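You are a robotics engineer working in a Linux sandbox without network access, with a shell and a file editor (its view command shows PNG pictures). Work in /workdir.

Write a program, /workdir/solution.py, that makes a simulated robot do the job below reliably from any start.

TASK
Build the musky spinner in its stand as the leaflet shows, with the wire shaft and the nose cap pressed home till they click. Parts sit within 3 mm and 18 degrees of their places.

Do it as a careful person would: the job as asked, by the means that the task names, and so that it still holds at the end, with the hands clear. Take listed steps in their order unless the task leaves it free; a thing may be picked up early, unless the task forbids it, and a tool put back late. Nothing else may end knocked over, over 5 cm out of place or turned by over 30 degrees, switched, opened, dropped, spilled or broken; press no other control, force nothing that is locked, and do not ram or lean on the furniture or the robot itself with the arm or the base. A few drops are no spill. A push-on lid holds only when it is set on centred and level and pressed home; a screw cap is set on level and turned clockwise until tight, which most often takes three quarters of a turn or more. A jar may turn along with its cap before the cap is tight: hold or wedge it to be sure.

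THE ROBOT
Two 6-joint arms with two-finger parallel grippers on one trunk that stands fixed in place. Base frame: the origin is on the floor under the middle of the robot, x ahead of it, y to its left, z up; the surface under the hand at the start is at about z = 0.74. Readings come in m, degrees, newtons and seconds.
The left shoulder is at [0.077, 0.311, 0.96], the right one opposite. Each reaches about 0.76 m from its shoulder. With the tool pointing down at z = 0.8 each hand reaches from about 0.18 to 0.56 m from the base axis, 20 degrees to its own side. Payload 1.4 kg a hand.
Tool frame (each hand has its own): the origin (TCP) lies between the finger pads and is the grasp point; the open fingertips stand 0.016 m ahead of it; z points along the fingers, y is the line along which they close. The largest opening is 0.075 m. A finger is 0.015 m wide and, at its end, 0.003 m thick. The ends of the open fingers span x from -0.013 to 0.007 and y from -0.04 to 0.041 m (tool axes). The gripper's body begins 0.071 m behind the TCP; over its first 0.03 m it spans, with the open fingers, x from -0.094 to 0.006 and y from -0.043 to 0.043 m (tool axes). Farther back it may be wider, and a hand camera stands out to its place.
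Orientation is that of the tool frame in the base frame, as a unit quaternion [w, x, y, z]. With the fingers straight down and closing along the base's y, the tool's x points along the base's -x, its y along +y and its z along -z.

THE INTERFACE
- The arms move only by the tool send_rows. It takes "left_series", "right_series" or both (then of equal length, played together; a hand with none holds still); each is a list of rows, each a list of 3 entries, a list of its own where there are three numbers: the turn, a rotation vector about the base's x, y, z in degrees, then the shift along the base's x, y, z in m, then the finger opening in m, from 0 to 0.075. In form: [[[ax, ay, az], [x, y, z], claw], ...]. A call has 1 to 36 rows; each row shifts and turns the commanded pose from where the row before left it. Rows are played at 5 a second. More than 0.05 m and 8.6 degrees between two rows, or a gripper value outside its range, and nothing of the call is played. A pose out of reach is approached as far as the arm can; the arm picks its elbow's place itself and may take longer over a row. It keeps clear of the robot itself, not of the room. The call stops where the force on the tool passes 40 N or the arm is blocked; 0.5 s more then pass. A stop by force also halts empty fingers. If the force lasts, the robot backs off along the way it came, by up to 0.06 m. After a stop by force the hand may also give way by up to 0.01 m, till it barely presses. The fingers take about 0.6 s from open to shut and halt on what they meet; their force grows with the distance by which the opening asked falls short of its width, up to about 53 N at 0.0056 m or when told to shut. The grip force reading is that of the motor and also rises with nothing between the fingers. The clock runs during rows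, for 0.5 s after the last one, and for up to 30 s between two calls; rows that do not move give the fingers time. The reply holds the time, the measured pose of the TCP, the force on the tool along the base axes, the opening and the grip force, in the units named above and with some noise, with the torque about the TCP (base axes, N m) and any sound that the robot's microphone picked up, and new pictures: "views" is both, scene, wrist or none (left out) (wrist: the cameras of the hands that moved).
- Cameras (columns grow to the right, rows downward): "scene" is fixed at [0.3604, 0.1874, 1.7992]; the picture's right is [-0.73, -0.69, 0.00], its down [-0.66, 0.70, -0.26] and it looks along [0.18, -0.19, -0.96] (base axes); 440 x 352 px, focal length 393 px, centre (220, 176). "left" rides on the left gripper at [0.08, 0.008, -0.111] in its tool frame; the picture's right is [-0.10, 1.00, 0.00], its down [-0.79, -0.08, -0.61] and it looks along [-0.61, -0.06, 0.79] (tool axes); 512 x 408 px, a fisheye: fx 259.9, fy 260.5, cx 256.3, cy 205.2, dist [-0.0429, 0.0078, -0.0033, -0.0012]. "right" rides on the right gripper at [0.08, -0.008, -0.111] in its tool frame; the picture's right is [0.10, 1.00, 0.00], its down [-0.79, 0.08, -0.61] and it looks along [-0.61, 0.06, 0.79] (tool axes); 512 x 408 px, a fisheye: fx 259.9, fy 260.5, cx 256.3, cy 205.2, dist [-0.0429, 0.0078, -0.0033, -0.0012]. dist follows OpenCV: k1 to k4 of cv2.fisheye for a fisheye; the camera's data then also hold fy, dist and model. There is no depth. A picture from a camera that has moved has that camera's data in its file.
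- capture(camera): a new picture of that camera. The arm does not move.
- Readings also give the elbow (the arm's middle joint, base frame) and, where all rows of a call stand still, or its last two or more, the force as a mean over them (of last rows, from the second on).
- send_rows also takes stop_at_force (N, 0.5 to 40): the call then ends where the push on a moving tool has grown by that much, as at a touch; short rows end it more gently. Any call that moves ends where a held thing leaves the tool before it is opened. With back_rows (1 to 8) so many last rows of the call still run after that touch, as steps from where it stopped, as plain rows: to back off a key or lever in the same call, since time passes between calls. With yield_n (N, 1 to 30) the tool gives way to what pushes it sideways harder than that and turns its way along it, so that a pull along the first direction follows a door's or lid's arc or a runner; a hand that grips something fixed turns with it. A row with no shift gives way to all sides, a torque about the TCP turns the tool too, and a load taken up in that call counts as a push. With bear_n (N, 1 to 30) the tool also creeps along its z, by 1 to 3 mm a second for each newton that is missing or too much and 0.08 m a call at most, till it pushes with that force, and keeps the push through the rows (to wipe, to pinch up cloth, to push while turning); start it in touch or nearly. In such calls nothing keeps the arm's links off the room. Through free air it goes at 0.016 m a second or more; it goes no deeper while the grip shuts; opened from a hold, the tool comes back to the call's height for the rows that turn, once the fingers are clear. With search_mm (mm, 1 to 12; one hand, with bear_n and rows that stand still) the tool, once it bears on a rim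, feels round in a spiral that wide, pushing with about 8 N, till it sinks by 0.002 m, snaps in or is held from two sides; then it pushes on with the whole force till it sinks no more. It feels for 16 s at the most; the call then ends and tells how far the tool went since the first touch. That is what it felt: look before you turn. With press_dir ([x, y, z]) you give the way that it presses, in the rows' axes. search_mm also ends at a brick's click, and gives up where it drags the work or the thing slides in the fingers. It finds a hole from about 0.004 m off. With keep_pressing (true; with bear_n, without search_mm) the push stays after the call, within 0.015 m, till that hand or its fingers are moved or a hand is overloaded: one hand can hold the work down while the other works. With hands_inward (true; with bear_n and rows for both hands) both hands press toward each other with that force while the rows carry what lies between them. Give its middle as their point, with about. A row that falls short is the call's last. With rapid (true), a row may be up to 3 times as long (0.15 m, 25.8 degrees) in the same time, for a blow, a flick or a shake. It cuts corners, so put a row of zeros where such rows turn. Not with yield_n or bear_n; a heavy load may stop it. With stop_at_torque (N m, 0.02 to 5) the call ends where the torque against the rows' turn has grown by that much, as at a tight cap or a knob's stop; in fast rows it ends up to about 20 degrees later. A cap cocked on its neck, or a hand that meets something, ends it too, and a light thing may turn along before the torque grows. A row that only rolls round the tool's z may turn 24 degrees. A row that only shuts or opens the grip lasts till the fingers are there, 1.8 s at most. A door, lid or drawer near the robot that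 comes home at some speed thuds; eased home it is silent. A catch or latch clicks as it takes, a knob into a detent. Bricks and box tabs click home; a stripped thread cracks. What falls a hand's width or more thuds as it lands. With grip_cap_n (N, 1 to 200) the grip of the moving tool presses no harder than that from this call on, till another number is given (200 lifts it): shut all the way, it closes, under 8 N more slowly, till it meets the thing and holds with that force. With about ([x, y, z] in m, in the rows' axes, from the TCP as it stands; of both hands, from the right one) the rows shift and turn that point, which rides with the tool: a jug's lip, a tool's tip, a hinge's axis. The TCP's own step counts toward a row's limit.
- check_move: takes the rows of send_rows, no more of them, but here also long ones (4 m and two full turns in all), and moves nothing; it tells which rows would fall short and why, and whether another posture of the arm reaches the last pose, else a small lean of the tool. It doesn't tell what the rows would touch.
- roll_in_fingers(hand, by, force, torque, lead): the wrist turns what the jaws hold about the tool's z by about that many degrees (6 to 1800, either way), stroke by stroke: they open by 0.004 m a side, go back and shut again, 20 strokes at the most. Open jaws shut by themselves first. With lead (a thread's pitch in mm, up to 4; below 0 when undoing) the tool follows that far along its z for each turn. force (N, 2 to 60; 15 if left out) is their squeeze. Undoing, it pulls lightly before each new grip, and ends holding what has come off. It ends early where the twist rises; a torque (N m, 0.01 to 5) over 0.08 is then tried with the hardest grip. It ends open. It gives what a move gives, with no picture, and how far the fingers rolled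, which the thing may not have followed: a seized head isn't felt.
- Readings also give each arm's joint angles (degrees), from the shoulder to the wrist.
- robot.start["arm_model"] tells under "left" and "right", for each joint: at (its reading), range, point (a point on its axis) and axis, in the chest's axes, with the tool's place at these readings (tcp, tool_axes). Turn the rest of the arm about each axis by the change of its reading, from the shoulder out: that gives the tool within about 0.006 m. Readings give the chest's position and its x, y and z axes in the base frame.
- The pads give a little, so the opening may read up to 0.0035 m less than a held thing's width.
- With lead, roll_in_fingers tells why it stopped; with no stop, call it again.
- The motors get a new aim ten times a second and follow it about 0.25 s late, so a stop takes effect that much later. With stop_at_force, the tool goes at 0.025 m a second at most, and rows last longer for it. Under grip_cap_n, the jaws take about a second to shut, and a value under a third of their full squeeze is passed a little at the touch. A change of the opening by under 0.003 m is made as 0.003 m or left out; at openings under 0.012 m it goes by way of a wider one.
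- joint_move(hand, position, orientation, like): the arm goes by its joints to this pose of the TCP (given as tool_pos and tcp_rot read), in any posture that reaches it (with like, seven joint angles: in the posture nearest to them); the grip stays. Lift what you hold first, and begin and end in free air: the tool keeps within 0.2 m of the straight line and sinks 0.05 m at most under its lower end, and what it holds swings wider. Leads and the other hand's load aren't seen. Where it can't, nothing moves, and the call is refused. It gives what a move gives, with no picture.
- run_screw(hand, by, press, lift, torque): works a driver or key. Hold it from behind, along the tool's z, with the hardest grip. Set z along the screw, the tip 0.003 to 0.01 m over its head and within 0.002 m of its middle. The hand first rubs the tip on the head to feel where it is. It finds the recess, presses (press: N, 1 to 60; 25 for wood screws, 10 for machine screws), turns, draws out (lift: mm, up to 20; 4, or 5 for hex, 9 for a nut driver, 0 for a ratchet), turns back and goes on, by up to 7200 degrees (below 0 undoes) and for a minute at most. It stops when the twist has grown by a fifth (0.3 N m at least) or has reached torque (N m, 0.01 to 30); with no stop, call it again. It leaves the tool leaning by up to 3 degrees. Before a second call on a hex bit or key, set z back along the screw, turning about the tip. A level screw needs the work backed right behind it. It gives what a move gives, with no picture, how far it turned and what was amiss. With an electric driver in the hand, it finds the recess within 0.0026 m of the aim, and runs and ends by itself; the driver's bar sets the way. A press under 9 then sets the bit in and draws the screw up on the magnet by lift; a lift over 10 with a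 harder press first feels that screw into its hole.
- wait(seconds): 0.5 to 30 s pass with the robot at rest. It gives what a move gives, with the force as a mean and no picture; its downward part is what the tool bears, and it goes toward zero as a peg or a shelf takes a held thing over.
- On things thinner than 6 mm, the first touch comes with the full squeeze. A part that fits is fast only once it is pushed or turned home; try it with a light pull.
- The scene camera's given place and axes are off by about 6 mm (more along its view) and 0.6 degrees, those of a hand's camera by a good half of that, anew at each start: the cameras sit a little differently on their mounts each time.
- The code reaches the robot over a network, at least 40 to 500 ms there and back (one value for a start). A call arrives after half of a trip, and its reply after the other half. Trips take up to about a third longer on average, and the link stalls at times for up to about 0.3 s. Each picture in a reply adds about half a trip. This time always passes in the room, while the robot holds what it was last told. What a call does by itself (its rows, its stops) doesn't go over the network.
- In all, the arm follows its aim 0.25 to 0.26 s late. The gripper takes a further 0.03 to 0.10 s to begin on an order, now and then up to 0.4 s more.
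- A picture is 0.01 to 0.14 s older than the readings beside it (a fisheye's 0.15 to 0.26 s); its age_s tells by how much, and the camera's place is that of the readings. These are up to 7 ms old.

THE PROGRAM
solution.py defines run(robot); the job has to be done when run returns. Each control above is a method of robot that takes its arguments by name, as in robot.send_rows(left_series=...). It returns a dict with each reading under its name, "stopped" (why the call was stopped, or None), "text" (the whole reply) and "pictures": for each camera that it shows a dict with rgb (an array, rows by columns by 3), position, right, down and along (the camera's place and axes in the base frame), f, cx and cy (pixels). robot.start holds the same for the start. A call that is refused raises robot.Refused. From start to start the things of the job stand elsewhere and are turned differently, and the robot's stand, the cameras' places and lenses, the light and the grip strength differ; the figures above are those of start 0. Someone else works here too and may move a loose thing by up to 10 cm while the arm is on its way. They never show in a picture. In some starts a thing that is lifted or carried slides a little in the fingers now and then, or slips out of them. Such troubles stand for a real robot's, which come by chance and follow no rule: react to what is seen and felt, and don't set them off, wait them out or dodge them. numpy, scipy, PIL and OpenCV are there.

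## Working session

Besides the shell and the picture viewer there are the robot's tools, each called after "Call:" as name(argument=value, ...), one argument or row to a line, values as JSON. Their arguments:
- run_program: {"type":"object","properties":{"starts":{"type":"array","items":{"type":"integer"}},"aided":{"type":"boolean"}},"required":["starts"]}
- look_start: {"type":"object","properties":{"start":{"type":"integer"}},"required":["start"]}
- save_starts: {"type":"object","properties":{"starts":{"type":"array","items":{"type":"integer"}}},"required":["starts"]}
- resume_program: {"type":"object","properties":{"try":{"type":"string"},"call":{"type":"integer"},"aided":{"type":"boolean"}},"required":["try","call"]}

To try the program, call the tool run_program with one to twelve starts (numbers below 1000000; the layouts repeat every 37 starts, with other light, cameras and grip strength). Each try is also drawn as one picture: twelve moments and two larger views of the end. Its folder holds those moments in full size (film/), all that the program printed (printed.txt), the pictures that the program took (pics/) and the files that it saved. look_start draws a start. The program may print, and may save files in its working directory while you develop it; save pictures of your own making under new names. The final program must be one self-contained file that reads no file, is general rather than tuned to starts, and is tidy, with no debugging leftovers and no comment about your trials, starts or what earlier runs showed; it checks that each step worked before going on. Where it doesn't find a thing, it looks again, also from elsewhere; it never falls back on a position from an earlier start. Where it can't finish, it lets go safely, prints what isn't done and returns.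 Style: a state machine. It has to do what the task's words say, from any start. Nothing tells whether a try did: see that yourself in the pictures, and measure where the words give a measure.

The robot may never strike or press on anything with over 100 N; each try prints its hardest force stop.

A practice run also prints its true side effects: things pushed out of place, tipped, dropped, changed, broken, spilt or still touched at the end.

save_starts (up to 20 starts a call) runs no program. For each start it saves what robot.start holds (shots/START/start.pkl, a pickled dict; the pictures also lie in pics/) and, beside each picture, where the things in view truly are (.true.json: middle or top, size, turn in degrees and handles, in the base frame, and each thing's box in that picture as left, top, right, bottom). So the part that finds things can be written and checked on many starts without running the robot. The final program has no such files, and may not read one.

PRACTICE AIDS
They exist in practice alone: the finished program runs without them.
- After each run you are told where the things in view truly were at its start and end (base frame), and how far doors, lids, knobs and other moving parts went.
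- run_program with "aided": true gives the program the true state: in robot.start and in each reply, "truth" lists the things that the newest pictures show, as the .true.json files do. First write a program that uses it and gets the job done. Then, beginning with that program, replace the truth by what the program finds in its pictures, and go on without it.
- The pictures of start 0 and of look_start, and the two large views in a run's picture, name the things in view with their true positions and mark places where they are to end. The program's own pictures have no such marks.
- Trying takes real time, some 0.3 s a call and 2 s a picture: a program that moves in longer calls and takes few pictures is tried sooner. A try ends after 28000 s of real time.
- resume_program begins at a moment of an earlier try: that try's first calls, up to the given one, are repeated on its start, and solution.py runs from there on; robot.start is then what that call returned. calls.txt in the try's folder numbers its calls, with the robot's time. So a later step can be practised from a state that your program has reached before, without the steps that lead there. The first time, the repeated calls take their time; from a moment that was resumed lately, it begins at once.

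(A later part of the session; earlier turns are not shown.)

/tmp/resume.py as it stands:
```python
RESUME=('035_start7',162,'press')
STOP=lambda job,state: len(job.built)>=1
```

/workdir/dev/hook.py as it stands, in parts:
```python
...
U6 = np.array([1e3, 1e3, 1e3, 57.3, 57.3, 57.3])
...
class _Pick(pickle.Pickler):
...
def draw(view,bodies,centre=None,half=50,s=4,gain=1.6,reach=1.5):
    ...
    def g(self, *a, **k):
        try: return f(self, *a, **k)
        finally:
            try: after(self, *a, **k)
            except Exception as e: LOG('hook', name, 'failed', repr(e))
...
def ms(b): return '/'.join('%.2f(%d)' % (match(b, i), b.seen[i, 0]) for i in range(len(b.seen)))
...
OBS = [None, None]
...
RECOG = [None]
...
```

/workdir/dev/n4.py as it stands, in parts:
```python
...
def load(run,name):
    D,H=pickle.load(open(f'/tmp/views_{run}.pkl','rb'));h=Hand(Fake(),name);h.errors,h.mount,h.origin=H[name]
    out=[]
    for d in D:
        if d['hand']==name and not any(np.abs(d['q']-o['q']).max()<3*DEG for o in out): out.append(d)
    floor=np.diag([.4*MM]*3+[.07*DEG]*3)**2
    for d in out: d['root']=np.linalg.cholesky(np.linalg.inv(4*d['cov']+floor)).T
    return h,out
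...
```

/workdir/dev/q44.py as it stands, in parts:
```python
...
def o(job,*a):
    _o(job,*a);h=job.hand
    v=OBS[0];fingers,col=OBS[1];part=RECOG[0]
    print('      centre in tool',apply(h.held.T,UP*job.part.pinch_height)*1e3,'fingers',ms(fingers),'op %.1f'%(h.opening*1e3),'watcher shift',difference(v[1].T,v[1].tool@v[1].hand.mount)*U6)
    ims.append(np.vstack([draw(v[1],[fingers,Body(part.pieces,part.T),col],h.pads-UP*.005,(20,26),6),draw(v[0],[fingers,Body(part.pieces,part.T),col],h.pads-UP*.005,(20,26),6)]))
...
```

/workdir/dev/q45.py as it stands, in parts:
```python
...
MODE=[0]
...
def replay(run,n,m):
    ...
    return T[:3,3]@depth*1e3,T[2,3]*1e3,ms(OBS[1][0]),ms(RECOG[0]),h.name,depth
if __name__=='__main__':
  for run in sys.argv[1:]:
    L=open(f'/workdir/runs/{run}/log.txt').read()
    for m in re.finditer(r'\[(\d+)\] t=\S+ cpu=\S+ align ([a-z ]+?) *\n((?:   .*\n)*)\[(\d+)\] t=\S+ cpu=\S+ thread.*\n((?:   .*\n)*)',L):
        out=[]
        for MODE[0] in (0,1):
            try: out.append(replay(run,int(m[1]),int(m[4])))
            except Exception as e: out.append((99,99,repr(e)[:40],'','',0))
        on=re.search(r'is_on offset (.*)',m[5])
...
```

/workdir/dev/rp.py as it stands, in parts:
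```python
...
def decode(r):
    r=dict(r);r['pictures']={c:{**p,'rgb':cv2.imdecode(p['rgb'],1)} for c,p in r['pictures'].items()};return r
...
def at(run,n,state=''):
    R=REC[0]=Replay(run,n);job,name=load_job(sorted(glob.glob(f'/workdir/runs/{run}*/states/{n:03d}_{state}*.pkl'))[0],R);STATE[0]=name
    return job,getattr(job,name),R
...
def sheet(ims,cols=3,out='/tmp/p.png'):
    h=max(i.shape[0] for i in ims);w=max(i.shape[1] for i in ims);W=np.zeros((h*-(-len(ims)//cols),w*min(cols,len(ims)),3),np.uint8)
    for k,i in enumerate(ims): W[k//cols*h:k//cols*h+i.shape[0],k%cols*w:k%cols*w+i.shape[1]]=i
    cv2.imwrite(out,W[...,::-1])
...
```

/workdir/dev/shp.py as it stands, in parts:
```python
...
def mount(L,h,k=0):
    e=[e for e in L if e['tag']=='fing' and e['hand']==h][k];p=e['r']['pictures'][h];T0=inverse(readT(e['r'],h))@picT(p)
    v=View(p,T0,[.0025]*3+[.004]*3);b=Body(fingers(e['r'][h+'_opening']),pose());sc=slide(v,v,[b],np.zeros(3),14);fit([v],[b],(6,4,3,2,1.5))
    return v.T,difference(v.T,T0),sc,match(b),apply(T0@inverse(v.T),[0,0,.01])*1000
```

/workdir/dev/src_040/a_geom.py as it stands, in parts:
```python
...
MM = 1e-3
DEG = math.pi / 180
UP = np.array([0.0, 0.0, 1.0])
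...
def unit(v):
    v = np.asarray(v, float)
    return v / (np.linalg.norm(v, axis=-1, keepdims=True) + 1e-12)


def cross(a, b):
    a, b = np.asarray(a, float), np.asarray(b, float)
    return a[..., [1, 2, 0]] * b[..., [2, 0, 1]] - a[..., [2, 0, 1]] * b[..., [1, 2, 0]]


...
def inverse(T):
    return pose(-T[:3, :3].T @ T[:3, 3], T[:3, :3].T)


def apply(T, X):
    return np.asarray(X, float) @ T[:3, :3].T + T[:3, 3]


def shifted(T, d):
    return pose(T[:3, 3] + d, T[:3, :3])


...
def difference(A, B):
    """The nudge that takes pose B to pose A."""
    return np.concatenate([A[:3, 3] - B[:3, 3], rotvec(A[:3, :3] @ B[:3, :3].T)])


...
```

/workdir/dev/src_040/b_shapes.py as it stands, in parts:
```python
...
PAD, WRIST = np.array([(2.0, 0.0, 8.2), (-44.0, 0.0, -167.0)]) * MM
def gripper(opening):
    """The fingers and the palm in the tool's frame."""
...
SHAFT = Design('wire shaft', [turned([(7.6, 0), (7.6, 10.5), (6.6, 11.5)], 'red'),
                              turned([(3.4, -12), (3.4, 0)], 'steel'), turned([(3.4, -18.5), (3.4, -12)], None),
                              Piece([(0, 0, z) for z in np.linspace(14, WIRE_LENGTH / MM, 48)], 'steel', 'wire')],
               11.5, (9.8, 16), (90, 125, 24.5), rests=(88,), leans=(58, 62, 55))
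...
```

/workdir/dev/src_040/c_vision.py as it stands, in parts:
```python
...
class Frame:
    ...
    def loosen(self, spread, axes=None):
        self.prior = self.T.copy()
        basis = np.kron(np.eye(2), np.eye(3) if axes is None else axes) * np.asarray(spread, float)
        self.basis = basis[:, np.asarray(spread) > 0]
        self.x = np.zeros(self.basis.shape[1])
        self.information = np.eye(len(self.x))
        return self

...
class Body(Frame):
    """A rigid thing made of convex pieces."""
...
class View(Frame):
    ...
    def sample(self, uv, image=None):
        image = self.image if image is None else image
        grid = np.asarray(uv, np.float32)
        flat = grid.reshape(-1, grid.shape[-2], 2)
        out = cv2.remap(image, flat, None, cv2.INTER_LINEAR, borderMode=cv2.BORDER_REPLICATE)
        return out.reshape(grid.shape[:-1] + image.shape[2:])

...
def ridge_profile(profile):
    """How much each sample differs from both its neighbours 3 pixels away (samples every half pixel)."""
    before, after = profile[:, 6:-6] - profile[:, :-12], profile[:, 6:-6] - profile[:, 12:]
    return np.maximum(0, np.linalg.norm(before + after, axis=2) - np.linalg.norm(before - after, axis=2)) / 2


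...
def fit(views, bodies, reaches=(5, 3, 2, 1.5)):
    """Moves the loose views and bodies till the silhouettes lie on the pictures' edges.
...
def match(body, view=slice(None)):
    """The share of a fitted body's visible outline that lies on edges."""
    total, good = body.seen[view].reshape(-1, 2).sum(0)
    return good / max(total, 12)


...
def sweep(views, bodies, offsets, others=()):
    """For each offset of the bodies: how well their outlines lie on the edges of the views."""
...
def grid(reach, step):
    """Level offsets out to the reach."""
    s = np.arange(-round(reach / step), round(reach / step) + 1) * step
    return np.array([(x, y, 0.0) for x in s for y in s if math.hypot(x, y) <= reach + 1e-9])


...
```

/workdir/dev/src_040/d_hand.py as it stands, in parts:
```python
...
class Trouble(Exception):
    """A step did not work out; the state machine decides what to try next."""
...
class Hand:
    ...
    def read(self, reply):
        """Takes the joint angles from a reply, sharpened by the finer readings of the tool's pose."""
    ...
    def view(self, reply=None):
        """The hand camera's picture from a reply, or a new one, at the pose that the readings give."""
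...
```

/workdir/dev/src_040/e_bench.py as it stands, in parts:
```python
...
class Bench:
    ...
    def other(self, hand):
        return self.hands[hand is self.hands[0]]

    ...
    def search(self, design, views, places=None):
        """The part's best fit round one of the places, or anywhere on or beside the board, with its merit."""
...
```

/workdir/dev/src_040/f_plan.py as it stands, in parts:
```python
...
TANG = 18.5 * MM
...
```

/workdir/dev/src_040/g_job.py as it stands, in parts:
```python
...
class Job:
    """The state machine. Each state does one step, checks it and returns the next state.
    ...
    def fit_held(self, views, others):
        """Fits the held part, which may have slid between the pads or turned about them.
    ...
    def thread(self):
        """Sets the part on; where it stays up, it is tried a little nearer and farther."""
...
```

```bash
cd /workdir/dev; cat > q46.py <<'EOF'
from q45 import *
MODE[0]=1
ims=[]
_o=Job.observe
def o(job,*a):
    _o(job,*a);h=job.hand
    v=OBS[0];fingers,col=OBS[1];part=RECOG[0]
    print('      centre in tool',apply(h.held.T,UP*job.part.pinch_height)*1e3,'fingers',ms(fingers),'part',ms(part),'watcher shift',difference(v[1].T,v[1].tool@v[1].hand.mount)*U6)
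    ims.append(draw(v[1],[fingers,Body(part.pieces,part.T),col],h.pads-UP*(.005+.012*job.part.bladed),(24,30) if not job.part.bladed else (48,60),6 if not job.part.bladed else 3))
Job.observe=o
for arg in sys.argv[1:]:
    run,n,m=arg.split(':');print(arg);replay(run,int(n),int(m))
sheet(ims,5)
EOF
python3 q46.py 040_start75:558:568 040_start108:163:173 040_start108:448:452 040_start108:580:584  2>&1 | grep -v TEXT
```

```text
040_start75:558:568
      centre in tool [ 2.82 -0.01  8.12] fingers 0.97(119)/0.47(38) part 0.65(20) watcher shift [-0.24  0.77 -0.54 -0.08 -0.1   0.05]
      centre in tool [ 2.82 -0.02  8.11] fingers 0.97(119)/0.43(42) part 0.65(20) watcher shift [ 0.11 -0.01 -0.02 -0.01 -0.04 -0.01]
      centre in tool [ 2.8  -0.04  8.1 ] fingers 0.97(119)/0.43(42) part 0.65(20) watcher shift [ 0.01 -0.12 -0.12  0.   -0.   -0.01]
      centre in tool [ 2.8  -0.04  8.1 ] fingers 0.97(119)/0.43(44) part 0.65(20) watcher shift [ 0.06 -0.01 -0.16  0.01 -0.01 -0.01]
      centre in tool [ 2.79 -0.04  8.09] fingers 0.97(119)/0.43(44) part 0.65(20) watcher shift [ 0.09  0.1  -0.24  0.03 -0.01 -0.  ]
040_start108:163:173
      centre in tool [ 2.36 -0.04  7.7 ] fingers 0.93(109)/0.97(35) part 0.86(35)/0.34(18) watcher shift [-0.52  0.03  0.73  0.03 -0.08  0.07]
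      centre in tool [ 2.38 -0.08  7.64] fingers 0.92(108)/0.98(42) part 0.77(35)/0.39(18) watcher shift [ 0.29  0.28 -0.28 -0.02  0.   -0.02]
      centre in tool [ 2.38 -0.14  7.59] fingers 0.92(108)/1.00(43) part 0.71(35)/0.67(18) watcher shift [ 0.31  0.21 -0.05 -0.01 -0.02 -0.02]
      centre in tool [ 2.41 -0.2   7.57] fingers 0.92(108)/1.00(43) part 0.74(35)/0.61(18) watcher shift [ 0.16  0.11  0.   -0.01  0.   -0.01]
      centre in tool [ 2.44 -0.26  7.5 ] fingers 0.93(109)/0.95(44) part 0.72(36)/0.50(18) watcher shift [ 0.05  0.06 -0.01 -0.01 -0.02 -0.  ]
040_start108:448:452
      centre in tool [ 1.85  0.14 12.16] fingers 0.96(107)/0.00(1) part 0.89(174)/0.45(53) watcher shift [-0.13  0.11  0.88  0.07  0.03  0.01]
      centre in tool [ 1.73  0.08 12.38] fingers 0.94(107)/0.70(21) part 0.84(174)/0.36(85) watcher shift [-0.11 -0.51  0.59  0.02  0.04  0.02]
040_start108:580:584
      centre in tool [ 1.81  0.12 11.98] fingers 0.96(107)/0.00(3) part 0.89(175)/0.26(54) watcher shift [-0.07 -0.12 -0.25 -0.03 -0.01  0.01]
      centre in tool [ 1.72  0.09 12.09] fingers 0.96(107)/0.67(15) part 0.87(175)/0.30(79) watcher shift [-0.02 -0.16 -0.05 -0.02  0.01  0.01]
```

View /tmp/p.png

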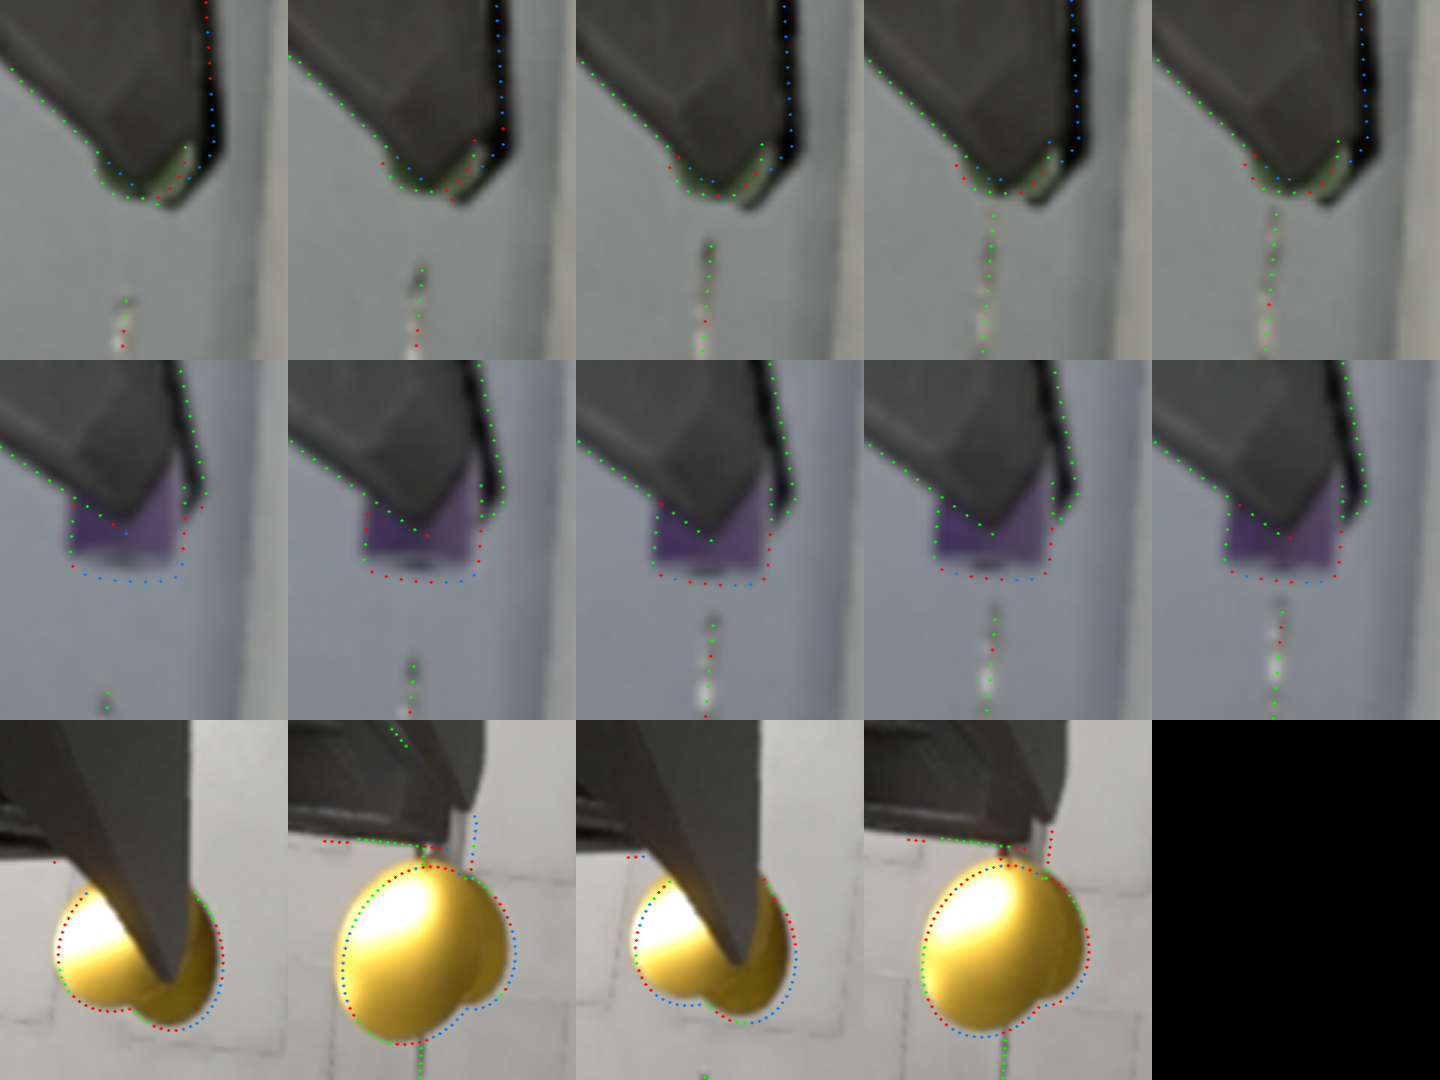

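```bash
cd /workdir/dev; cat > q47.py <<'EOF'
"""score observe variants: believed offset once the part is on the wire. usage: q47.py VARIANT out runs..."""
from rp import *
import rp,re,json
rp.LOG=lambda *a:None
rp.snap=lambda *a,**k:None
def segments(run):
    L=open(f'/workdir/runs/{run}/log.txt').read()
    for m in re.finditer(r'\[(\d+)\] t=\S+ cpu=\S+ align ([a-z ]+?) *\n((?:   .*\n)*)\[(\d+)\] t=\S+ cpu=\S+ thread.*\n((?:   .*\n)*)\[(\d+)\] t=\S+ cpu=\S+ lower',L):
        tail=L[m.end():];c=re.search(r'\] check .*',tail)
        yield int(m[1]),m[2],int(m[4]),'STIR' in m[5],bool(c and 'None' not in c[0])
_recs={}
_records=rp.records
def records(run):
    if run not in _recs: _recs.clear();_recs[run]=_records(run)
    return _recs[run]
rp.records=records
def replay(run,n,m,stir,each=None):
    job,state,R=at(run,n,'align');h=job.hand
    job.observe((7,5,3,2,1.5));each and each(job)
    while R.n<m:
        name,kw,r=R.L[R.n+1];R.n+=1;r=decode(r);h.read(r);job.observe((4,2.5,2,1.5),r);each and each(job)
    f,s,p=rp.OBS[1][0],rp.OBS[1][1],rp.RECOG[0]
    out=dict(f=match(f,1),nf=f.seen[1,0],s0=match(s,0),s1=match(s,1),p0=match(p,0),p1=match(p,1) if len(p.seen)>1 else 1)
    depth=unit((h.T[:3,:3]@(PAD-h.mount[:3,3]))*[1,1,0]);side=cross(UP,depth)
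    def off():
        T=inverse(job.stand.T)@h.T@h.held.T;l=apply(T,-UP*TANG*(job.part is SHAFT));return [l@depth*1e3,l@side*1e3,T[2,3]*1e3]
    out['before']=off()
    for k in range(2+stir): h.read(R.L[m+1+k][2])
    out['on']=off();out['hand']=h.name
    return out
if __name__=='__main__':
    exec(compile(open(sys.argv[1]).read(),'variant','exec'),rp.__dict__)
    with open(sys.argv[2],'w') as f:
        for run in sys.argv[3:]:
            for n,part,m,stir,ok in segments(run):
                t=time.process_time()
                try: o=replay(run,n,m,stir)
                except Exception as e: o=dict(err=repr(e)[:80])
                print(json.dumps(dict(o,run=run,n=n,m=m,part=part,stir=stir,ok=ok,t=time.process_time()-t)),file=f,flush=True)
EOF
echo "" > v0.py
cat > v2.py <<'EOF'
def find_edges(view, o, reach):
    uv, normal = o.uv[o.usable], o.normal[o.usable]
    pad = 3.0 if o.piece.kind == 'wire' else 0.75
    s = np.arange(-reach - 0.5 - pad, reach + 0.51 + pad, 0.5)
    points = uv[:, None] + normal[:, None] * s[:, None]
    along = 0.7 * normal[:, None, ::-1] * [1, -1]
    profile = (view.sample(points + along) + view.sample(points - along)) / 2
    if o.piece.kind == 'wire':
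        strength, s = ridge_profile(profile), s[6:-6]
    else:
        step=profile[:, 3:] - profile[:, :-3]
        strength, s = np.linalg.norm(step, axis=2), s[:-3] + 0.75
        if o.piece.zone is not None: strength=strength*(step.sum(2)>0)
    a, b, c = strength[:, :-2], strength[:, 1:-1], strength[:, 2:]
    score = ((b >= a) & (b > c)) * b / (b + 6 * view.grain) * np.exp(-0.5 * (s[1:-1] / (0.8 * reach)) ** 2)
    rows, best = np.arange(len(uv)), score.argmax(1)
    a, b, c = a[rows, best], b[rows, best], c[rows, best]
    offset = s[1:-1][best] + 0.25 * (a - c) / np.minimum(a - 2 * b + c, -1e-6)
    clear = (score[rows, best] > 0) * np.clip(b / view.grain / 2.5 - 0.6, 0, 1)
    return np.clip(offset, -reach - 1, reach + 1), clear
WF,WL=3,1
def observe(self, reaches, reply=None):
        hand, watcher = self.hand, self.bench.other(self.hand)
        mine, theirs = hand.view(reply), watcher.view()
        fingers, mine.own, as_read = Body(gripper(hand.opening), hand.T, weight=WF), [], theirs.T
        others = [fingers, Body(hand.held.pieces, hand.T @ hand.held.T, weight=WL*(not self.part.tiny))]
        fit([theirs.loosen([1.5 * MM] * 3 + [0.2 * DEG] * 3)], others, (7, 5, 3, 2))
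        start = theirs.T

        def fitted(shift):
            stand = Body(self.stand.pieces, shifted(self.stand.T, shift), [2 * MM, 2 * MM, MM, 0.3 * DEG, 0.3 * DEG, 0])
            theirs.T = start
            fit([mine, theirs.loosen([0] * 6)], others + [stand], reaches[:-2])
            fit([mine, theirs.loosen([1.2 * MM] * 3 + [0.2 * DEG] * 3)], others + [stand], reaches[-2:])
            return min(match(stand, 0), match(stand, 1)), stand, theirs.T

        quality, stand, T = fitted(np.zeros(3))
        if quality < 0.6:
            offsets, theirs.T = grid(8 * MM, 0.5 * MM), start
            score = sweep([mine, theirs], [Body(self.stand.pieces, self.stand.T)], offsets, others)
            quality, stand, T = max((quality + 0.05, stand, T), fitted(offsets[score.argmax()]), key=first)
        if quality < 0.35:
            raise Trouble('the stand does not show where it should')
        theirs.T, correction = T, self.stand.T @ inverse(stand.T)
        watcher.drift = correction @ T @ inverse(as_read) @ watcher.drift
        self.fit_held([mine, theirs.loosen([0] * 6)], [fingers, stand])
        hand.drift = correction @ hand.drift
Job.observe=observe
EOF
RUNS=$(cd ../runs; ls -d 040_start* 039_start6[0-4] ); (python3 q47.py v0.py /tmp/v0.json $RUNS > /tmp/a1.txt 2>&1 & python3 q47.py v2.py /tmp/v2.json $RUNS > /tmp/a2.txt 2>&1; wait); tail -3 /tmp/a1.txt /tmp/a2.txt; wc -l /tmp/v0.json /tmp/v2.json
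```

```text
   186 /tmp/v0.json
   186 /tmp/v2.json
   372 totaltail: option used in invalid context -- 3
```

```bash
cd /workdir/dev; cat > q48.py <<'EOF'
import json,sys,numpy as np
np.set_printoptions(precision=2,suppress=True,linewidth=170)
V={f:[json.loads(l) for l in open(f'/tmp/{f}.json')] for f in sys.argv[1:]}
def kind(p): return 'bead' if 'bead' in p else 'spoon' if 'spoon' in p else p.split()[-1]
for k in ('shaft','skirt','weight','body','bead','spoon','cap'):
    for f,R in V.items():
        r=[x for x in R if kind(x['part'])==k and x['ok']];e=sum('err' in x for x in r);r=[x for x in r if 'err' not in x]
        on=np.array([x['on'] for x in r]);g=lambda n:np.array([x[n] for x in r])
        print('%-7s %s n=%d err=%d depth mean %.2f sd %.2f max %.1f | side mean %.2f sd %.2f max %.1f | f %.2f/%.2f s %.2f %.2f/%.2f p0 %.2f p1 %.2f/%.2f t %.1f'%(k,f,len(r),e,on[:,0].mean(),on[:,0].std(),abs(on[:,0]).max(),on[:,1].mean(),on[:,1].std(),abs(on[:,1]).max(),g('f').mean(),g('f').min(),g('s0').mean(),g('s1').mean(),g('s1').min(),g('p0').mean(),g('p1').mean(),g('p1').min(),g('t').mean()))
A,B=list(V.values())[0],list(V.values())[-1]
for a,b in zip(A,B):
    if 'err' in b or 'err' in a: print(a['run'],a['n'],a['part'],a.get('err'),b.get('err'));continue
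    if abs(a['on'][0]-b['on'][0])>.9 or abs(a['on'][1]-b['on'][1])>.7 or abs(b['on'][0])>2:
        print(a['run'][4:],a['n'],a['m'],a['part'][:10],a['hand'][0],'S'*a['stir'],'ok' if a['ok'] else 'FAIL',*['before %s on %s f %.2f(%d) p1 %.2f |'%(np.array(x['before'][:2]),np.array(x['on'][:2]),x['f'],x['nf'],x['p1']) for x in (a,b)])
EOF
python3 q48.py v0 v2
```

```text
shaft   v0 n=18 err=0 depth mean 0.29 sd 0.79 max 1.7 | side mean -0.01 sd 0.54 max 1.3 | f 0.93/0.76 s 0.70 0.89/0.82 p0 0.80 p1 0.65/0.41 t 1.9
shaft   v2 n=18 err=0 depth mean 0.27 sd 0.92 max 2.5 | side mean -0.02 sd 0.53 max 1.3 | f 0.94/0.80 s 0.71 0.88/0.81 p0 0.80 p1 0.62/0.38 t 2.2
skirt   v0 n=17 err=0 depth mean 0.06 sd 0.74 max 2.2 | side mean 0.20 sd 0.37 max 0.8 | f 0.88/0.67 s 0.92 0.83/0.66 p0 0.77 p1 0.83/0.59 t 0.7
skirt   v2 n=17 err=0 depth mean 0.09 sd 0.71 max 1.9 | side mean 0.22 sd 0.38 max 0.8 | f 0.78/0.50 s 0.93 0.83/0.67 p0 0.80 p1 0.82/0.62 t 0.6
weight  v0 n=17 err=0 depth mean 0.80 sd 1.07 max 3.4 | side mean -0.14 sd 0.63 max 1.3 | f 0.96/0.86 s 0.87 0.89/0.78 p0 0.89 p1 0.40/0.09 t 2.6
weight  v2 n=17 err=0 depth mean 0.90 sd 1.18 max 3.3 | side mean -0.13 sd 0.60 max 1.3 | f 0.96/0.82 s 0.87 0.89/0.78 p0 0.91 p1 0.39/0.05 t 2.7
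body    v0 n=17 err=0 depth mean 0.15 sd 0.34 max 0.7 | side mean 0.07 sd 0.38 max 1.1 | f 0.98/0.93 s 0.89 0.86/0.78 p0 0.83 p1 0.70/0.50 t 1.0
body    v2 n=17 err=0 depth mean 0.01 sd 0.35 max 0.8 | side mean 0.08 sd 0.39 max 1.1 | f 0.98/0.95 s 0.91 0.86/0.78 p0 0.83 p1 0.69/0.50 t 1.1
bead    v0 n=65 err=0 depth mean 0.36 sd 0.74 max 2.0 | side mean 0.05 sd 0.47 max 1.0 | f 0.94/0.76 s 0.83 0.88/0.72 p0 0.87 p1 1.00/1.00 t 0.7
bead    v2 n=65 err=0 depth mean 0.27 sd 0.77 max 2.5 | side mean 0.05 sd 0.48 max 1.0 | f 0.94/0.85 s 0.83 0.88/0.72 p0 0.87 p1 1.00/1.00 t 0.8
spoon   v0 n=33 err=0 depth mean 0.25 sd 0.57 max 2.1 | side mean -0.20 sd 0.45 max 1.1 | f 0.74/0.31 s 0.85 0.90/0.77 p0 0.84 p1 0.59/0.29 t 1.2
spoon   v2 n=33 err=0 depth mean 0.50 sd 1.01 max 3.0 | side mean -0.23 sd 0.45 max 1.2 | f 0.86/0.29 s 0.83 0.89/0.60 p0 0.83 p1 0.67/0.40 t 1.2
cap     v0 n=16 err=0 depth mean 0.21 sd 0.68 max 2.0 | side mean 0.17 sd 0.36 max 1.1 | f 0.92/0.70 s 0.82 0.87/0.78 p0 0.86 p1 0.79/0.46 t 1.9
cap     v2 n=16 err=0 depth mean 0.21 sd 0.65 max 2.0 | side mean 0.16 sd 0.38 max 1.1 | f 0.94/0.73 s 0.81 0.86/0.77 p0 0.84 p1 0.73/0.38 t 2.6
start61 392 398 large twin l  ok before [0.16 0.15] on [ 0.64 -0.15] f 0.95(39) p1 0.48 | before [-1.07 -0.11] on [-0.57 -0.41] f 0.85(39) p1 0.93 |
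start62 405 417 large twin l S ok before [0.75 0.28] on [0.56 0.09] f 0.34(35) p1 0.75 | before [2.05 0.01] on [ 1.72 -0.16] f 1.00(35) p1 0.66 |
start63 476 482 large twin l  ok before [-0.69 -0.48] on [-0.54  0.2 ] f 0.79(41) p1 0.54 | before [ 1.18 -0.6 ] on [1.21 0.05] f 0.85(41) p1 0.59 |
start63 636 644 small twin l  ok before [2.35 0.07] on [ 2.1  -0.71] f 0.95(42) p1 0.52 | before [2.61 0.1 ] on [ 2.3  -0.69] f 0.98(42) p1 0.51 |
start64 202 214 bullet wei l  ok before [ 0.03 -0.07] on [ 0.71 -0.9 ] f 0.98(44) p1 0.41 | before [2.4  0.22] on [ 3.07 -0.63] f 0.98(42) p1 0.11 |
start64 511 519 small twin l S ok before [ 0.01 -0.41] on [ 0.39 -0.27] f 0.41(34) p1 0.72 | before [ 2.7 -0.4] on [ 3.02 -0.3 ] f 0.94(34) p1 0.45 |
start102 354 362 large twin l  ok before [-0.44 -0.13] on [-0.35  0.44] f 0.44(33) p1 0.66 | before [ 0.58 -0.57] on [0.61 0.02] f 0.87(31) p1 0.85 |
start102 485 491 small twin l  ok before [0.28 0.25] on [ 0.06 -0.58] f 0.31(35) p1 0.58 | before [2.37 0.38] on [ 2.07 -0.48] f 1.00(35) p1 0.49 |
start113 359 365 large twin r  ok before [ 0.73 -0.29] on [-0.11  0.29] f 0.95(43) p1 0.31 | before [-0.43 -0.2 ] on [-1.27  0.38] f 0.46(41) p1 0.99 |
start127 648 654 nose cap l  ok before [-1.04 -0.07] on [-2.04  0.14] f 0.98(42) p1 0.46 | before [-1.03 -0.09] on [-2.03  0.12] f 0.98(42) p1 0.46 |
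start74 184 196 bullet wei l S ok before [1.74 0.82] on [3.41 1.32] f 0.94(36) p1 0.43 | before [1.64 0.82] on [3.28 1.32] f 0.94(36) p1 0.34 |
start75 240 246 first red  l  FAIL before [0.06 0.02] on [ 2.35 -1.06] f 0.91(47) p1 1.00 | before [3.03 0.02] on [ 5.26 -1.06] f 1.00(47) p1 1.00 |
start75 558 568 green bead l S FAIL before [ 0.13 -0.52] on [ 4.17 -0.76] f 0.95(44) p1 1.00 | before [ 3.39 -0.45] on [ 7.35 -0.7 ] f 0.93(43) p1 1.00 |
start77 337 345 large twin l  ok before [0.12 0.34] on [ 0.29 -0.35] f 0.95(38) p1 0.33 | before [-1.14 -0.01] on [-0.99 -0.7 ] f 0.82(40) p1 0.90 |
start77 495 501 small twin l  ok before [0.19 0.14] on [-0.17 -0.26] f 0.53(38) p1 0.72 | before [1.69 0.45] on [1.24 0.03] f 0.90(39) p1 0.43 |
start85 62 70 wire shaft l  ok before [0.69 0.44] on [1.16 0.6 ] f 0.76(29) p1 0.53 | before [2.08 0.34] on [2.52 0.52] f 0.97(29) p1 0.38 |
start85 165 171 bullet wei r  ok before [1.62 0.56] on [2.47 0.27] f 0.97(34) p1 0.35 | before [1.6  0.57] on [2.47 0.28] f 0.97(34) p1 0.32 |
start91 543 549 small twin l  ok before [0.27 0.35] on [-0.41 -0.35] f 0.35(38) p1 0.65 | before [2.58 0.44] on [ 1.83 -0.27] f 0.97(38) p1 0.50 |
start98 493 499 small twin l  ok before [0.33 0.71] on [0.19 0.07] f 0.54(36) p1 0.63 | before [1.87 0.83] on [1.64 0.19] f 0.92(36) p1 0.56 |
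start99 441 447 second red l  ok before [ 0.33 -0.18] on [ 0.26 -0.13] f 0.76(34) p1 1.00 | before [ 2.65 -0.19] on [ 2.51 -0.14] f 0.94(35) p1 1.00 |
start99 519 527 small twin l  ok before [-0.44 -0.48] on [-0.29 -0.36] f 0.38(36) p1 0.70 | before [ 1.43 -0.57] on [ 1.48 -0.48] f 0.95(38) p1 0.45 |
```

```bash
cd /workdir/dev; cat > q49.py <<'EOF'
from q47 import *
import json
ims=[]
J={(x['run'][4:],x['n']):x for x in map(json.loads,open('/tmp/v0.json'))}
base=dict(rp.__dict__);o0=Job.observe
for var in sys.argv[1].split(','):
    rp.find_edges=base['find_edges'];Job.observe=o0
    exec(compile(open(var+'.py').read(),'variant','exec'),rp.__dict__)
    for arg in sys.argv[2:]:
        s,n=arg.split(':');x=J['start'+s,int(n)];last=[]
        def each(job):
            h=job.hand;v=rp.OBS[0];fingers,col=rp.OBS[1];part=rp.RECOG[0];b=job.part.bladed
            last[:]=[rp.draw(v[1],[fingers,Body(part.pieces,part.T),col],h.pads-UP*(.005+.010*b),(24,36) if not b else (30,45),6 if not b else 4.8)]
            print(var,arg,'centre',apply(h.held.T,UP*job.part.pinch_height)*1e3,'tilt',difference(h.held.T,job.grasp.held)[3:]/DEG,'f',ms(fingers),'p',ms(part),'w',difference(v[1].T,v[1].tool@v[1].hand.mount)*U6)
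        replay(x['run'],x['n'],x['m'],x['stir'],each);ims+=last
sheet(ims,len(sys.argv)-2)
EOF
python3 q49.py v0,v2 64:511 91:543 99:441 64:202 113:359 2>&1 | grep -v TEXT
```

```text
v0 64:511 centre [ 1.03 -0.22 12.29] tilt [-0.61  0.79 -0.6 ] f 0.92(123)/0.67(8) p 0.83(128)/0.68(60) w [ 0.04 -0.5  -0.24  0.02 -0.07 -0.03]
v0 64:511 centre [ 0.79 -0.27 12.71] tilt [-0.14  1.72 -0.34] f 0.93(123)/0.41(29) p 0.68(127)/0.81(68) w [-0.   -0.58  0.38  0.06 -0.   -0.04]
v0 64:511 centre [ 0.4  -0.25 13.26] tilt [0.71 2.99 0.25] f 0.91(123)/0.43(32) p 0.86(127)/0.70(70) w [ 0.2  -0.04 -0.19  0.01  0.   -0.06]
v0 64:511 centre [ 0.27 -0.25 13.6 ] tilt [1.15 3.13 0.37] f 0.93(123)/0.41(34) p 0.86(126)/0.72(70) w [-0.05 -0.03 -0.01  0.02  0.01 -0.04]
v0 91:543 centre [ 2.91 -0.05 11.98] tilt [0.58 0.76 0.89] f 0.84(113)/0.67(9) p 0.81(131)/0.71(66) w [ 0.14 -0.38  0.33  0.06 -0.06 -0.06]
v0 91:543 centre [ 2.57 -0.12 12.63] tilt [0.87 0.7  1.02] f 0.82(113)/0.35(34) p 0.88(131)/0.69(66) w [ 0.39 -0.75  0.43  0.01  0.03 -0.08]
v0 91:543 centre [ 2.52 -0.16 12.8 ] tilt [0.98 0.83 1.04] f 0.80(115)/0.35(38) p 0.81(131)/0.65(67) w [ 0.01 -0.28  0.26  0.    0.01 -0.08]
v0 99:441 centre [ 3.26 -0.03  8.78] tilt [0.14 0.09 0.05] f 0.98(121)/0.67(31) p 0.68(22) w [-0.45  0.95 -0.27 -0.04 -0.07  0.11]
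v0 99:441 centre [ 2.75 -0.06  8.44] tilt [0.14 0.09 0.05] f 0.96(121)/0.70(30) p 0.70(20) w [-0.24  0.16 -0.22 -0.02 -0.    0.06]
v0 99:441 centre [ 2.8  -0.07  8.47] tilt [0.14 0.09 0.05] f 0.98(121)/0.76(34) p 0.80(20) w [ 0.59  0.05 -0.3  -0.02  0.02 -0.03]
v0 64:202 centre [ 1.96 -0.06  8.41] tilt [-0.02 -0.4   0.03] f 0.90(118)/0.88(33) p 0.94(34)/0.17(18) w [-0.31  0.69  1.21  0.13 -0.17  0.07]
v0 64:202 centre [ 1.92 -0.09  8.49] tilt [-0.02 -0.4   0.03] f 0.91(119)/0.94(34) p 0.97(33)/0.05(19) w [-0.1  -0.08  0.53  0.05 -0.04  0.02]
v0 64:202 centre [ 2.89 -0.11  6.62] tilt [-0.02 -0.39  0.03] f 0.90(118)/0.97(40) p 0.94(36)/0.47(17) w [ 0.31 -0.05 -0.04  0.   -0.01 -0.03]
v0 64:202 centre [ 2.89 -0.19  6.56] tilt [-0.02 -0.39  0.03] f 0.90(117)/1.00(44) p 0.86(36)/0.53(17) w [-0.03  0.04 -0.12 -0.02 -0.03  0.01]
v0 64:202 centre [ 2.95 -0.31  6.54] tilt [-0.02 -0.39  0.04] f 0.90(118)/0.98(44) p 0.84(37)/0.47(17) w [ 0.17  0.01  0.25  0.03 -0.03 -0.01]
v0 64:202 centre [ 2.92 -0.38  6.6 ] tilt [-0.02 -0.38  0.04] f 0.90(118)/0.98(44) p 0.76(37)/0.41(17) w [ 0.23  0.29 -0.21  0.   -0.05 -0.01]
v0 113:359 centre [ 0.49  0.02 10.29] tilt [-0.34 -0.53 -0.03] f 0.89(122)/0.00(2) p 0.85(175)/0.31(63) w [-0.15 -0.02  0.03 -0.01 -0.01 -0.01]
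v0 113:359 centre [ 0.42  0.01 10.4 ] tilt [-0.25 -0.31  0.06] f 0.89(123)/0.69(16) p 0.85(175)/0.42(83) w [-0.05  0.73  0.19  0.01 -0.01 -0.02]
v0 113:359 centre [ 0.42  0.01 10.4 ] tilt [-0.2  -0.32  0.08] f 0.89(123)/0.95(43) p 0.86(175)/0.31(84) w [-0.22  0.29 -0.15  0.03 -0.03 -0.03]
v2 64:511 centre [ 0.93 -0.09 12.46] tilt [0.71 2.84 0.06] f 0.92(123)/0.67(8) p 0.91(129)/0.85(61) w [-0.81 -0.22 -0.3   0.03 -0.07  0.04]
v2 64:511 centre [ 1.07 -0.09 12.34] tilt [ 0.89  3.42 -0.  ] f 0.93(123)/0.90(29) p 0.81(129)/0.39(68) w [-1.62 -0.8   0.49  0.11 -0.18  0.03]
v2 64:511 centre [ 1.15 -0.09 12.22] tilt [0.99 3.41 0.01] f 0.91(123)/0.94(32) p 0.80(129)/0.34(69) w [-0.25 -0.16 -0.07  0.   -0.12 -0.05]
v2 64:511 centre [ 1.14 -0.13 12.22] tilt [1.   3.34 0.06] f 0.93(123)/0.94(34) p 0.80(129)/0.45(69) w [-0.42 -0.43  0.35  0.03 -0.12 -0.03]
v2 91:543 centre [ 3.02 -0.02 11.82] tilt [0.66 0.69 0.86] f 0.84(113)/0.67(10) p 0.80(132)/0.68(66) w [-0.42 -0.27  0.33  0.06 -0.11 -0.04]
v2 91:543 centre [ 3.05  0.   11.81] tilt [0.93 0.3  0.91] f 0.82(113)/1.00(34) p 0.86(131)/0.44(68) w [-1.54 -0.66  0.22  0.05 -0.16  0.  ]
v2 91:543 centre [ 3.14  0.02 11.74] tilt [1.22 0.22 0.95] f 0.80(113)/0.97(38) p 0.85(132)/0.50(69) w [-0.26 -0.43  0.59 -0.   -0.14 -0.09]
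v2 99:441 centre [ 3.26 -0.03  8.78] tilt [0.14 0.09 0.05] f 0.98(121)/0.93(31) p 0.68(22) w [-1.77  0.77  0.67 -0.01 -0.15  0.16]
v2 99:441 centre [ 2.75 -0.06  8.44] tilt [0.14 0.09 0.05] f 0.96(121)/0.95(30) p 0.70(20) w [-0.05  0.48 -0.23 -0.04 -0.05  0.07]
v2 99:441 centre [ 2.8  -0.07  8.47] tilt [0.14 0.09 0.05] f 0.98(121)/0.94(35) p 0.80(20) w [ 0.18  0.28  0.24 -0.02 -0.01  0.06]
v2 64:202 centre [ 2.02 -0.05  8.32] tilt [-0.02 -0.4   0.03] f 0.90(118)/0.91(33) p 0.97(34)/0.12(18) w [-0.8   0.2   2.17  0.15 -0.15  0.09]
v2 64:202 centre [ 1.96 -0.08  8.43] tilt [-0.02 -0.4   0.03] f 0.91(119)/0.94(35) p 0.91(34)/0.11(19) w [ 0.28  0.35 -0.16  0.02 -0.03  0.  ]
v2 64:202 centre [ 1.91 -0.1   8.52] tilt [-0.02 -0.39  0.03] f 0.90(118)/1.00(41) p 1.00(33)/0.06(19) w [ 0.52  0.08 -0.23 -0.01 -0.05 -0.03]
v2 64:202 centre [ 1.83 -0.14  8.64] tilt [-0.02 -0.39  0.03] f 0.90(118)/1.00(42) p 1.00(33)/0.13(17) w [-0.    0.1  -0.06 -0.03 -0.08  0.  ]
v2 64:202 centre [ 1.74 -0.16  8.81] tilt [-0.02 -0.38  0.03] f 0.90(118)/0.98(42) p 1.00(33)/0.21(17) w [ 0.15 -0.    0.36  0.01 -0.08 -0.01]
v2 64:202 centre [ 1.71 -0.16  8.86] tilt [-0.02 -0.38  0.03] f 0.90(118)/0.98(42) p 1.00(33)/0.11(19) w [ 0.35  0.35 -0.29 -0.01 -0.09 -0.02]
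v2 113:359 centre [ 0.64  0.07 10.  ] tilt [-0.14 -0.47 -0.01] f 0.89(122)/0.17(3) p 0.86(174)/0.90(63) w [-0.55  0.88 -1.69  0.05  0.02  0.07]
v2 113:359 centre [ 0.57  0.09 10.05] tilt [-0.22 -0.49 -0.03] f 0.89(123)/0.31(16) p 0.86(174)/0.89(83) w [ 0.18 -0.34  0.34 -0.07  0.07  0.01]
v2 113:359 centre [0.53 0.1  9.99] tilt [-0.33 -0.73 -0.08] f 0.89(123)/0.46(41) p 0.86(174)/0.99(84) w [ 0.21 -0.19  0.19 -0.01 -0.04 -0.02]
```

View /tmp/p.png

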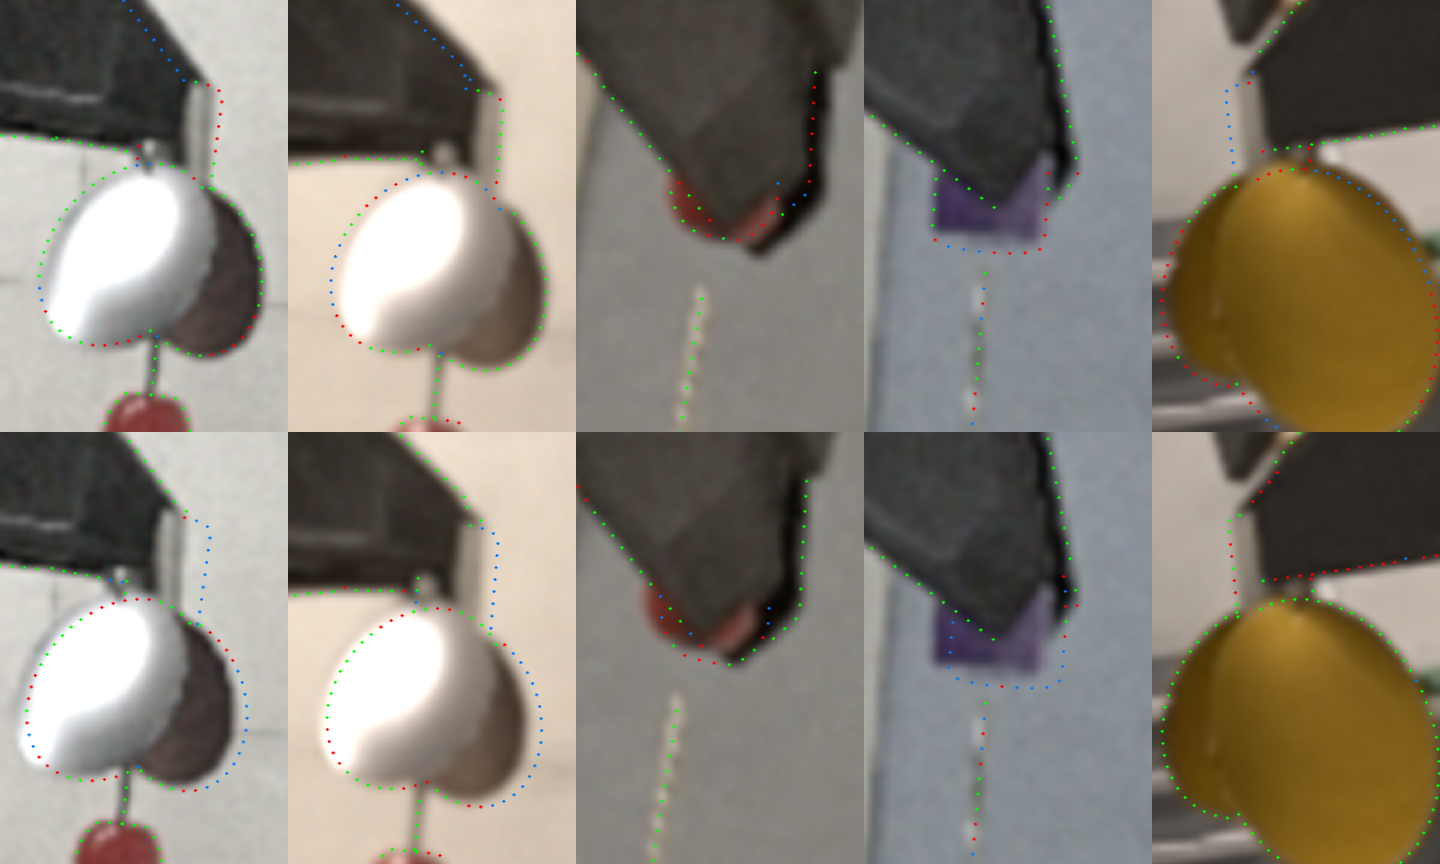

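```bash
cd /workdir; ls shots | head -3; python3 - <<'EOF'
import json,glob
f=sorted(glob.glob('/workdir/shots/0/pics/*right*.true.json')+glob.glob('/workdir/shots/0/*right*.true.json'))[0]
d=json.load(open(f));print(type(d));print(json.dumps(d)[:1500])
EOF
cat build.sh go.sh; cat dev/drop.py
```

```text
0
1
10
<class 'dict'>
{"time_s": 0.0, "things": [{"name": "wire stand", "centre": [0.464, 0.029, 0.78], "size": [0.11, 0.11, 0.062], "yaw": 106.0, "tilt": 0, "foot_top_z": [0.749, 0.811], "box": [305, 162, 372, 220]}, {"name": "silicone skirt", "centre": [0.463, 0.35, 0.773], "size": [0.032, 0.032, 0.048], "yaw": 39.0, "tilt": 0, "foot_top_z": [0.749, 0.797], "box": [460, 203, 479, 228]}, {"name": "bullet weight", "centre": [0.45, 0.201, 0.774], "size": [0.016, 0.016, 0.022], "yaw": -87.0, "tilt": 0, "foot_top_z": [0.763, 0.785], "box": [422, 198, 433, 211]}, {"name": "glass bead", "centre": [0.455, -0.059, 0.769], "size": [0.014, 0.014, 0.012], "yaw": -87.0, "tilt": 0, "foot_top_z": [0.763, 0.775], "box": [282, 185, 293, 194]}, {"name": "brass body", "centre": [0.466, 0.272, 0.776], "size": [0.014, 0.014, 0.026], "yaw": -87.0, "tilt": 0, "foot_top_z": [0.763, 0.789], "box": [445, 209, 454, 222]}, {"name": "glass bead", "centre": [0.459, -0.129, 0.769], "size": [0.014, 0.014, 0.012], "yaw": -87.0, "tilt": 0, "foot_top_z": [0.763, 0.775], "box": [235, 182, 244, 192]}, {"name": "large twin spoon", "centre": [0.712, -0.172, 0.77], "size": [0.068, 0.03, 0.052], "yaw": 167.0, "tilt": 8, "foot_top_z": [0.74, 0.801], "box": [207, 264, 225, 291]}, {"name": "glass bead", "centre": [0.525, -0.055, 0.769], "size": [0.014, 0.014, 0.012], "yaw": -87.0, "tilt": 0, "foot_top_z": [0.763, 0.775], "box": [278, 220, 287, 228]}, {"name": "glass bead", "centre": [0.529, -0.125, 0.769], "size":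 [0.014, 0.014, 0.012], "
#!/bin/bash
# usage: build.sh [extra files]  -> solution.py
cd /workdir; cat src/[a-y]_*.py "$@" > solution.py; python -m py_compile solution.py
#!/bin/bash
# go.sh run call state [stop-expression]: build a resuming solution
echo "RESUME=('$1',$2,'$3')" > /tmp/resume.py
[ -n "$4" ] && echo "STOP=lambda job,state: $4" >> /tmp/resume.py
./build.sh dev/hook.py /tmp/resume.py
# dev only: lets chosen parts go in mid-air, to practise the recovery
_ST = int(re.search(r'start(\d+)', os.getcwd())[1])
DROPS = {0: [SHAFT], 1: [SKIRT, BULLET], 2: [FIRST_RED], 3: [BODY, GREEN], 4: [BULLET, FIRST_RED], 5: [SHAFT, SKIRT], 6: [FIRST_RED, BODY], 7: [WHITE, NOSE]}[_ST % 8]
_LASTD = DROPS[-1]; _offer = Job.offer
def offer(job):
    if job.part in DROPS:
        DROPS.remove(job.part); h = job.hand; r = np.random.default_rng(_ST + len(DROPS))
        toward = unit((job.stand.p - h.pads) * [1, 1, 0])
        h.glide(shifted(h.T, UP * r.uniform(.01, .05) + toward * .035), .01, hold=2)
        LOG('   DROP', job.part.name, h.pads * 1e3)
        h.grip(job.grasp.opening); h.grip(0)
        raise Trouble('dropped for practice')
    return _offer(job)
Job.offer = offer
STOP = lambda job, state: any(d is _LASTD for d, _ in job.built)
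```

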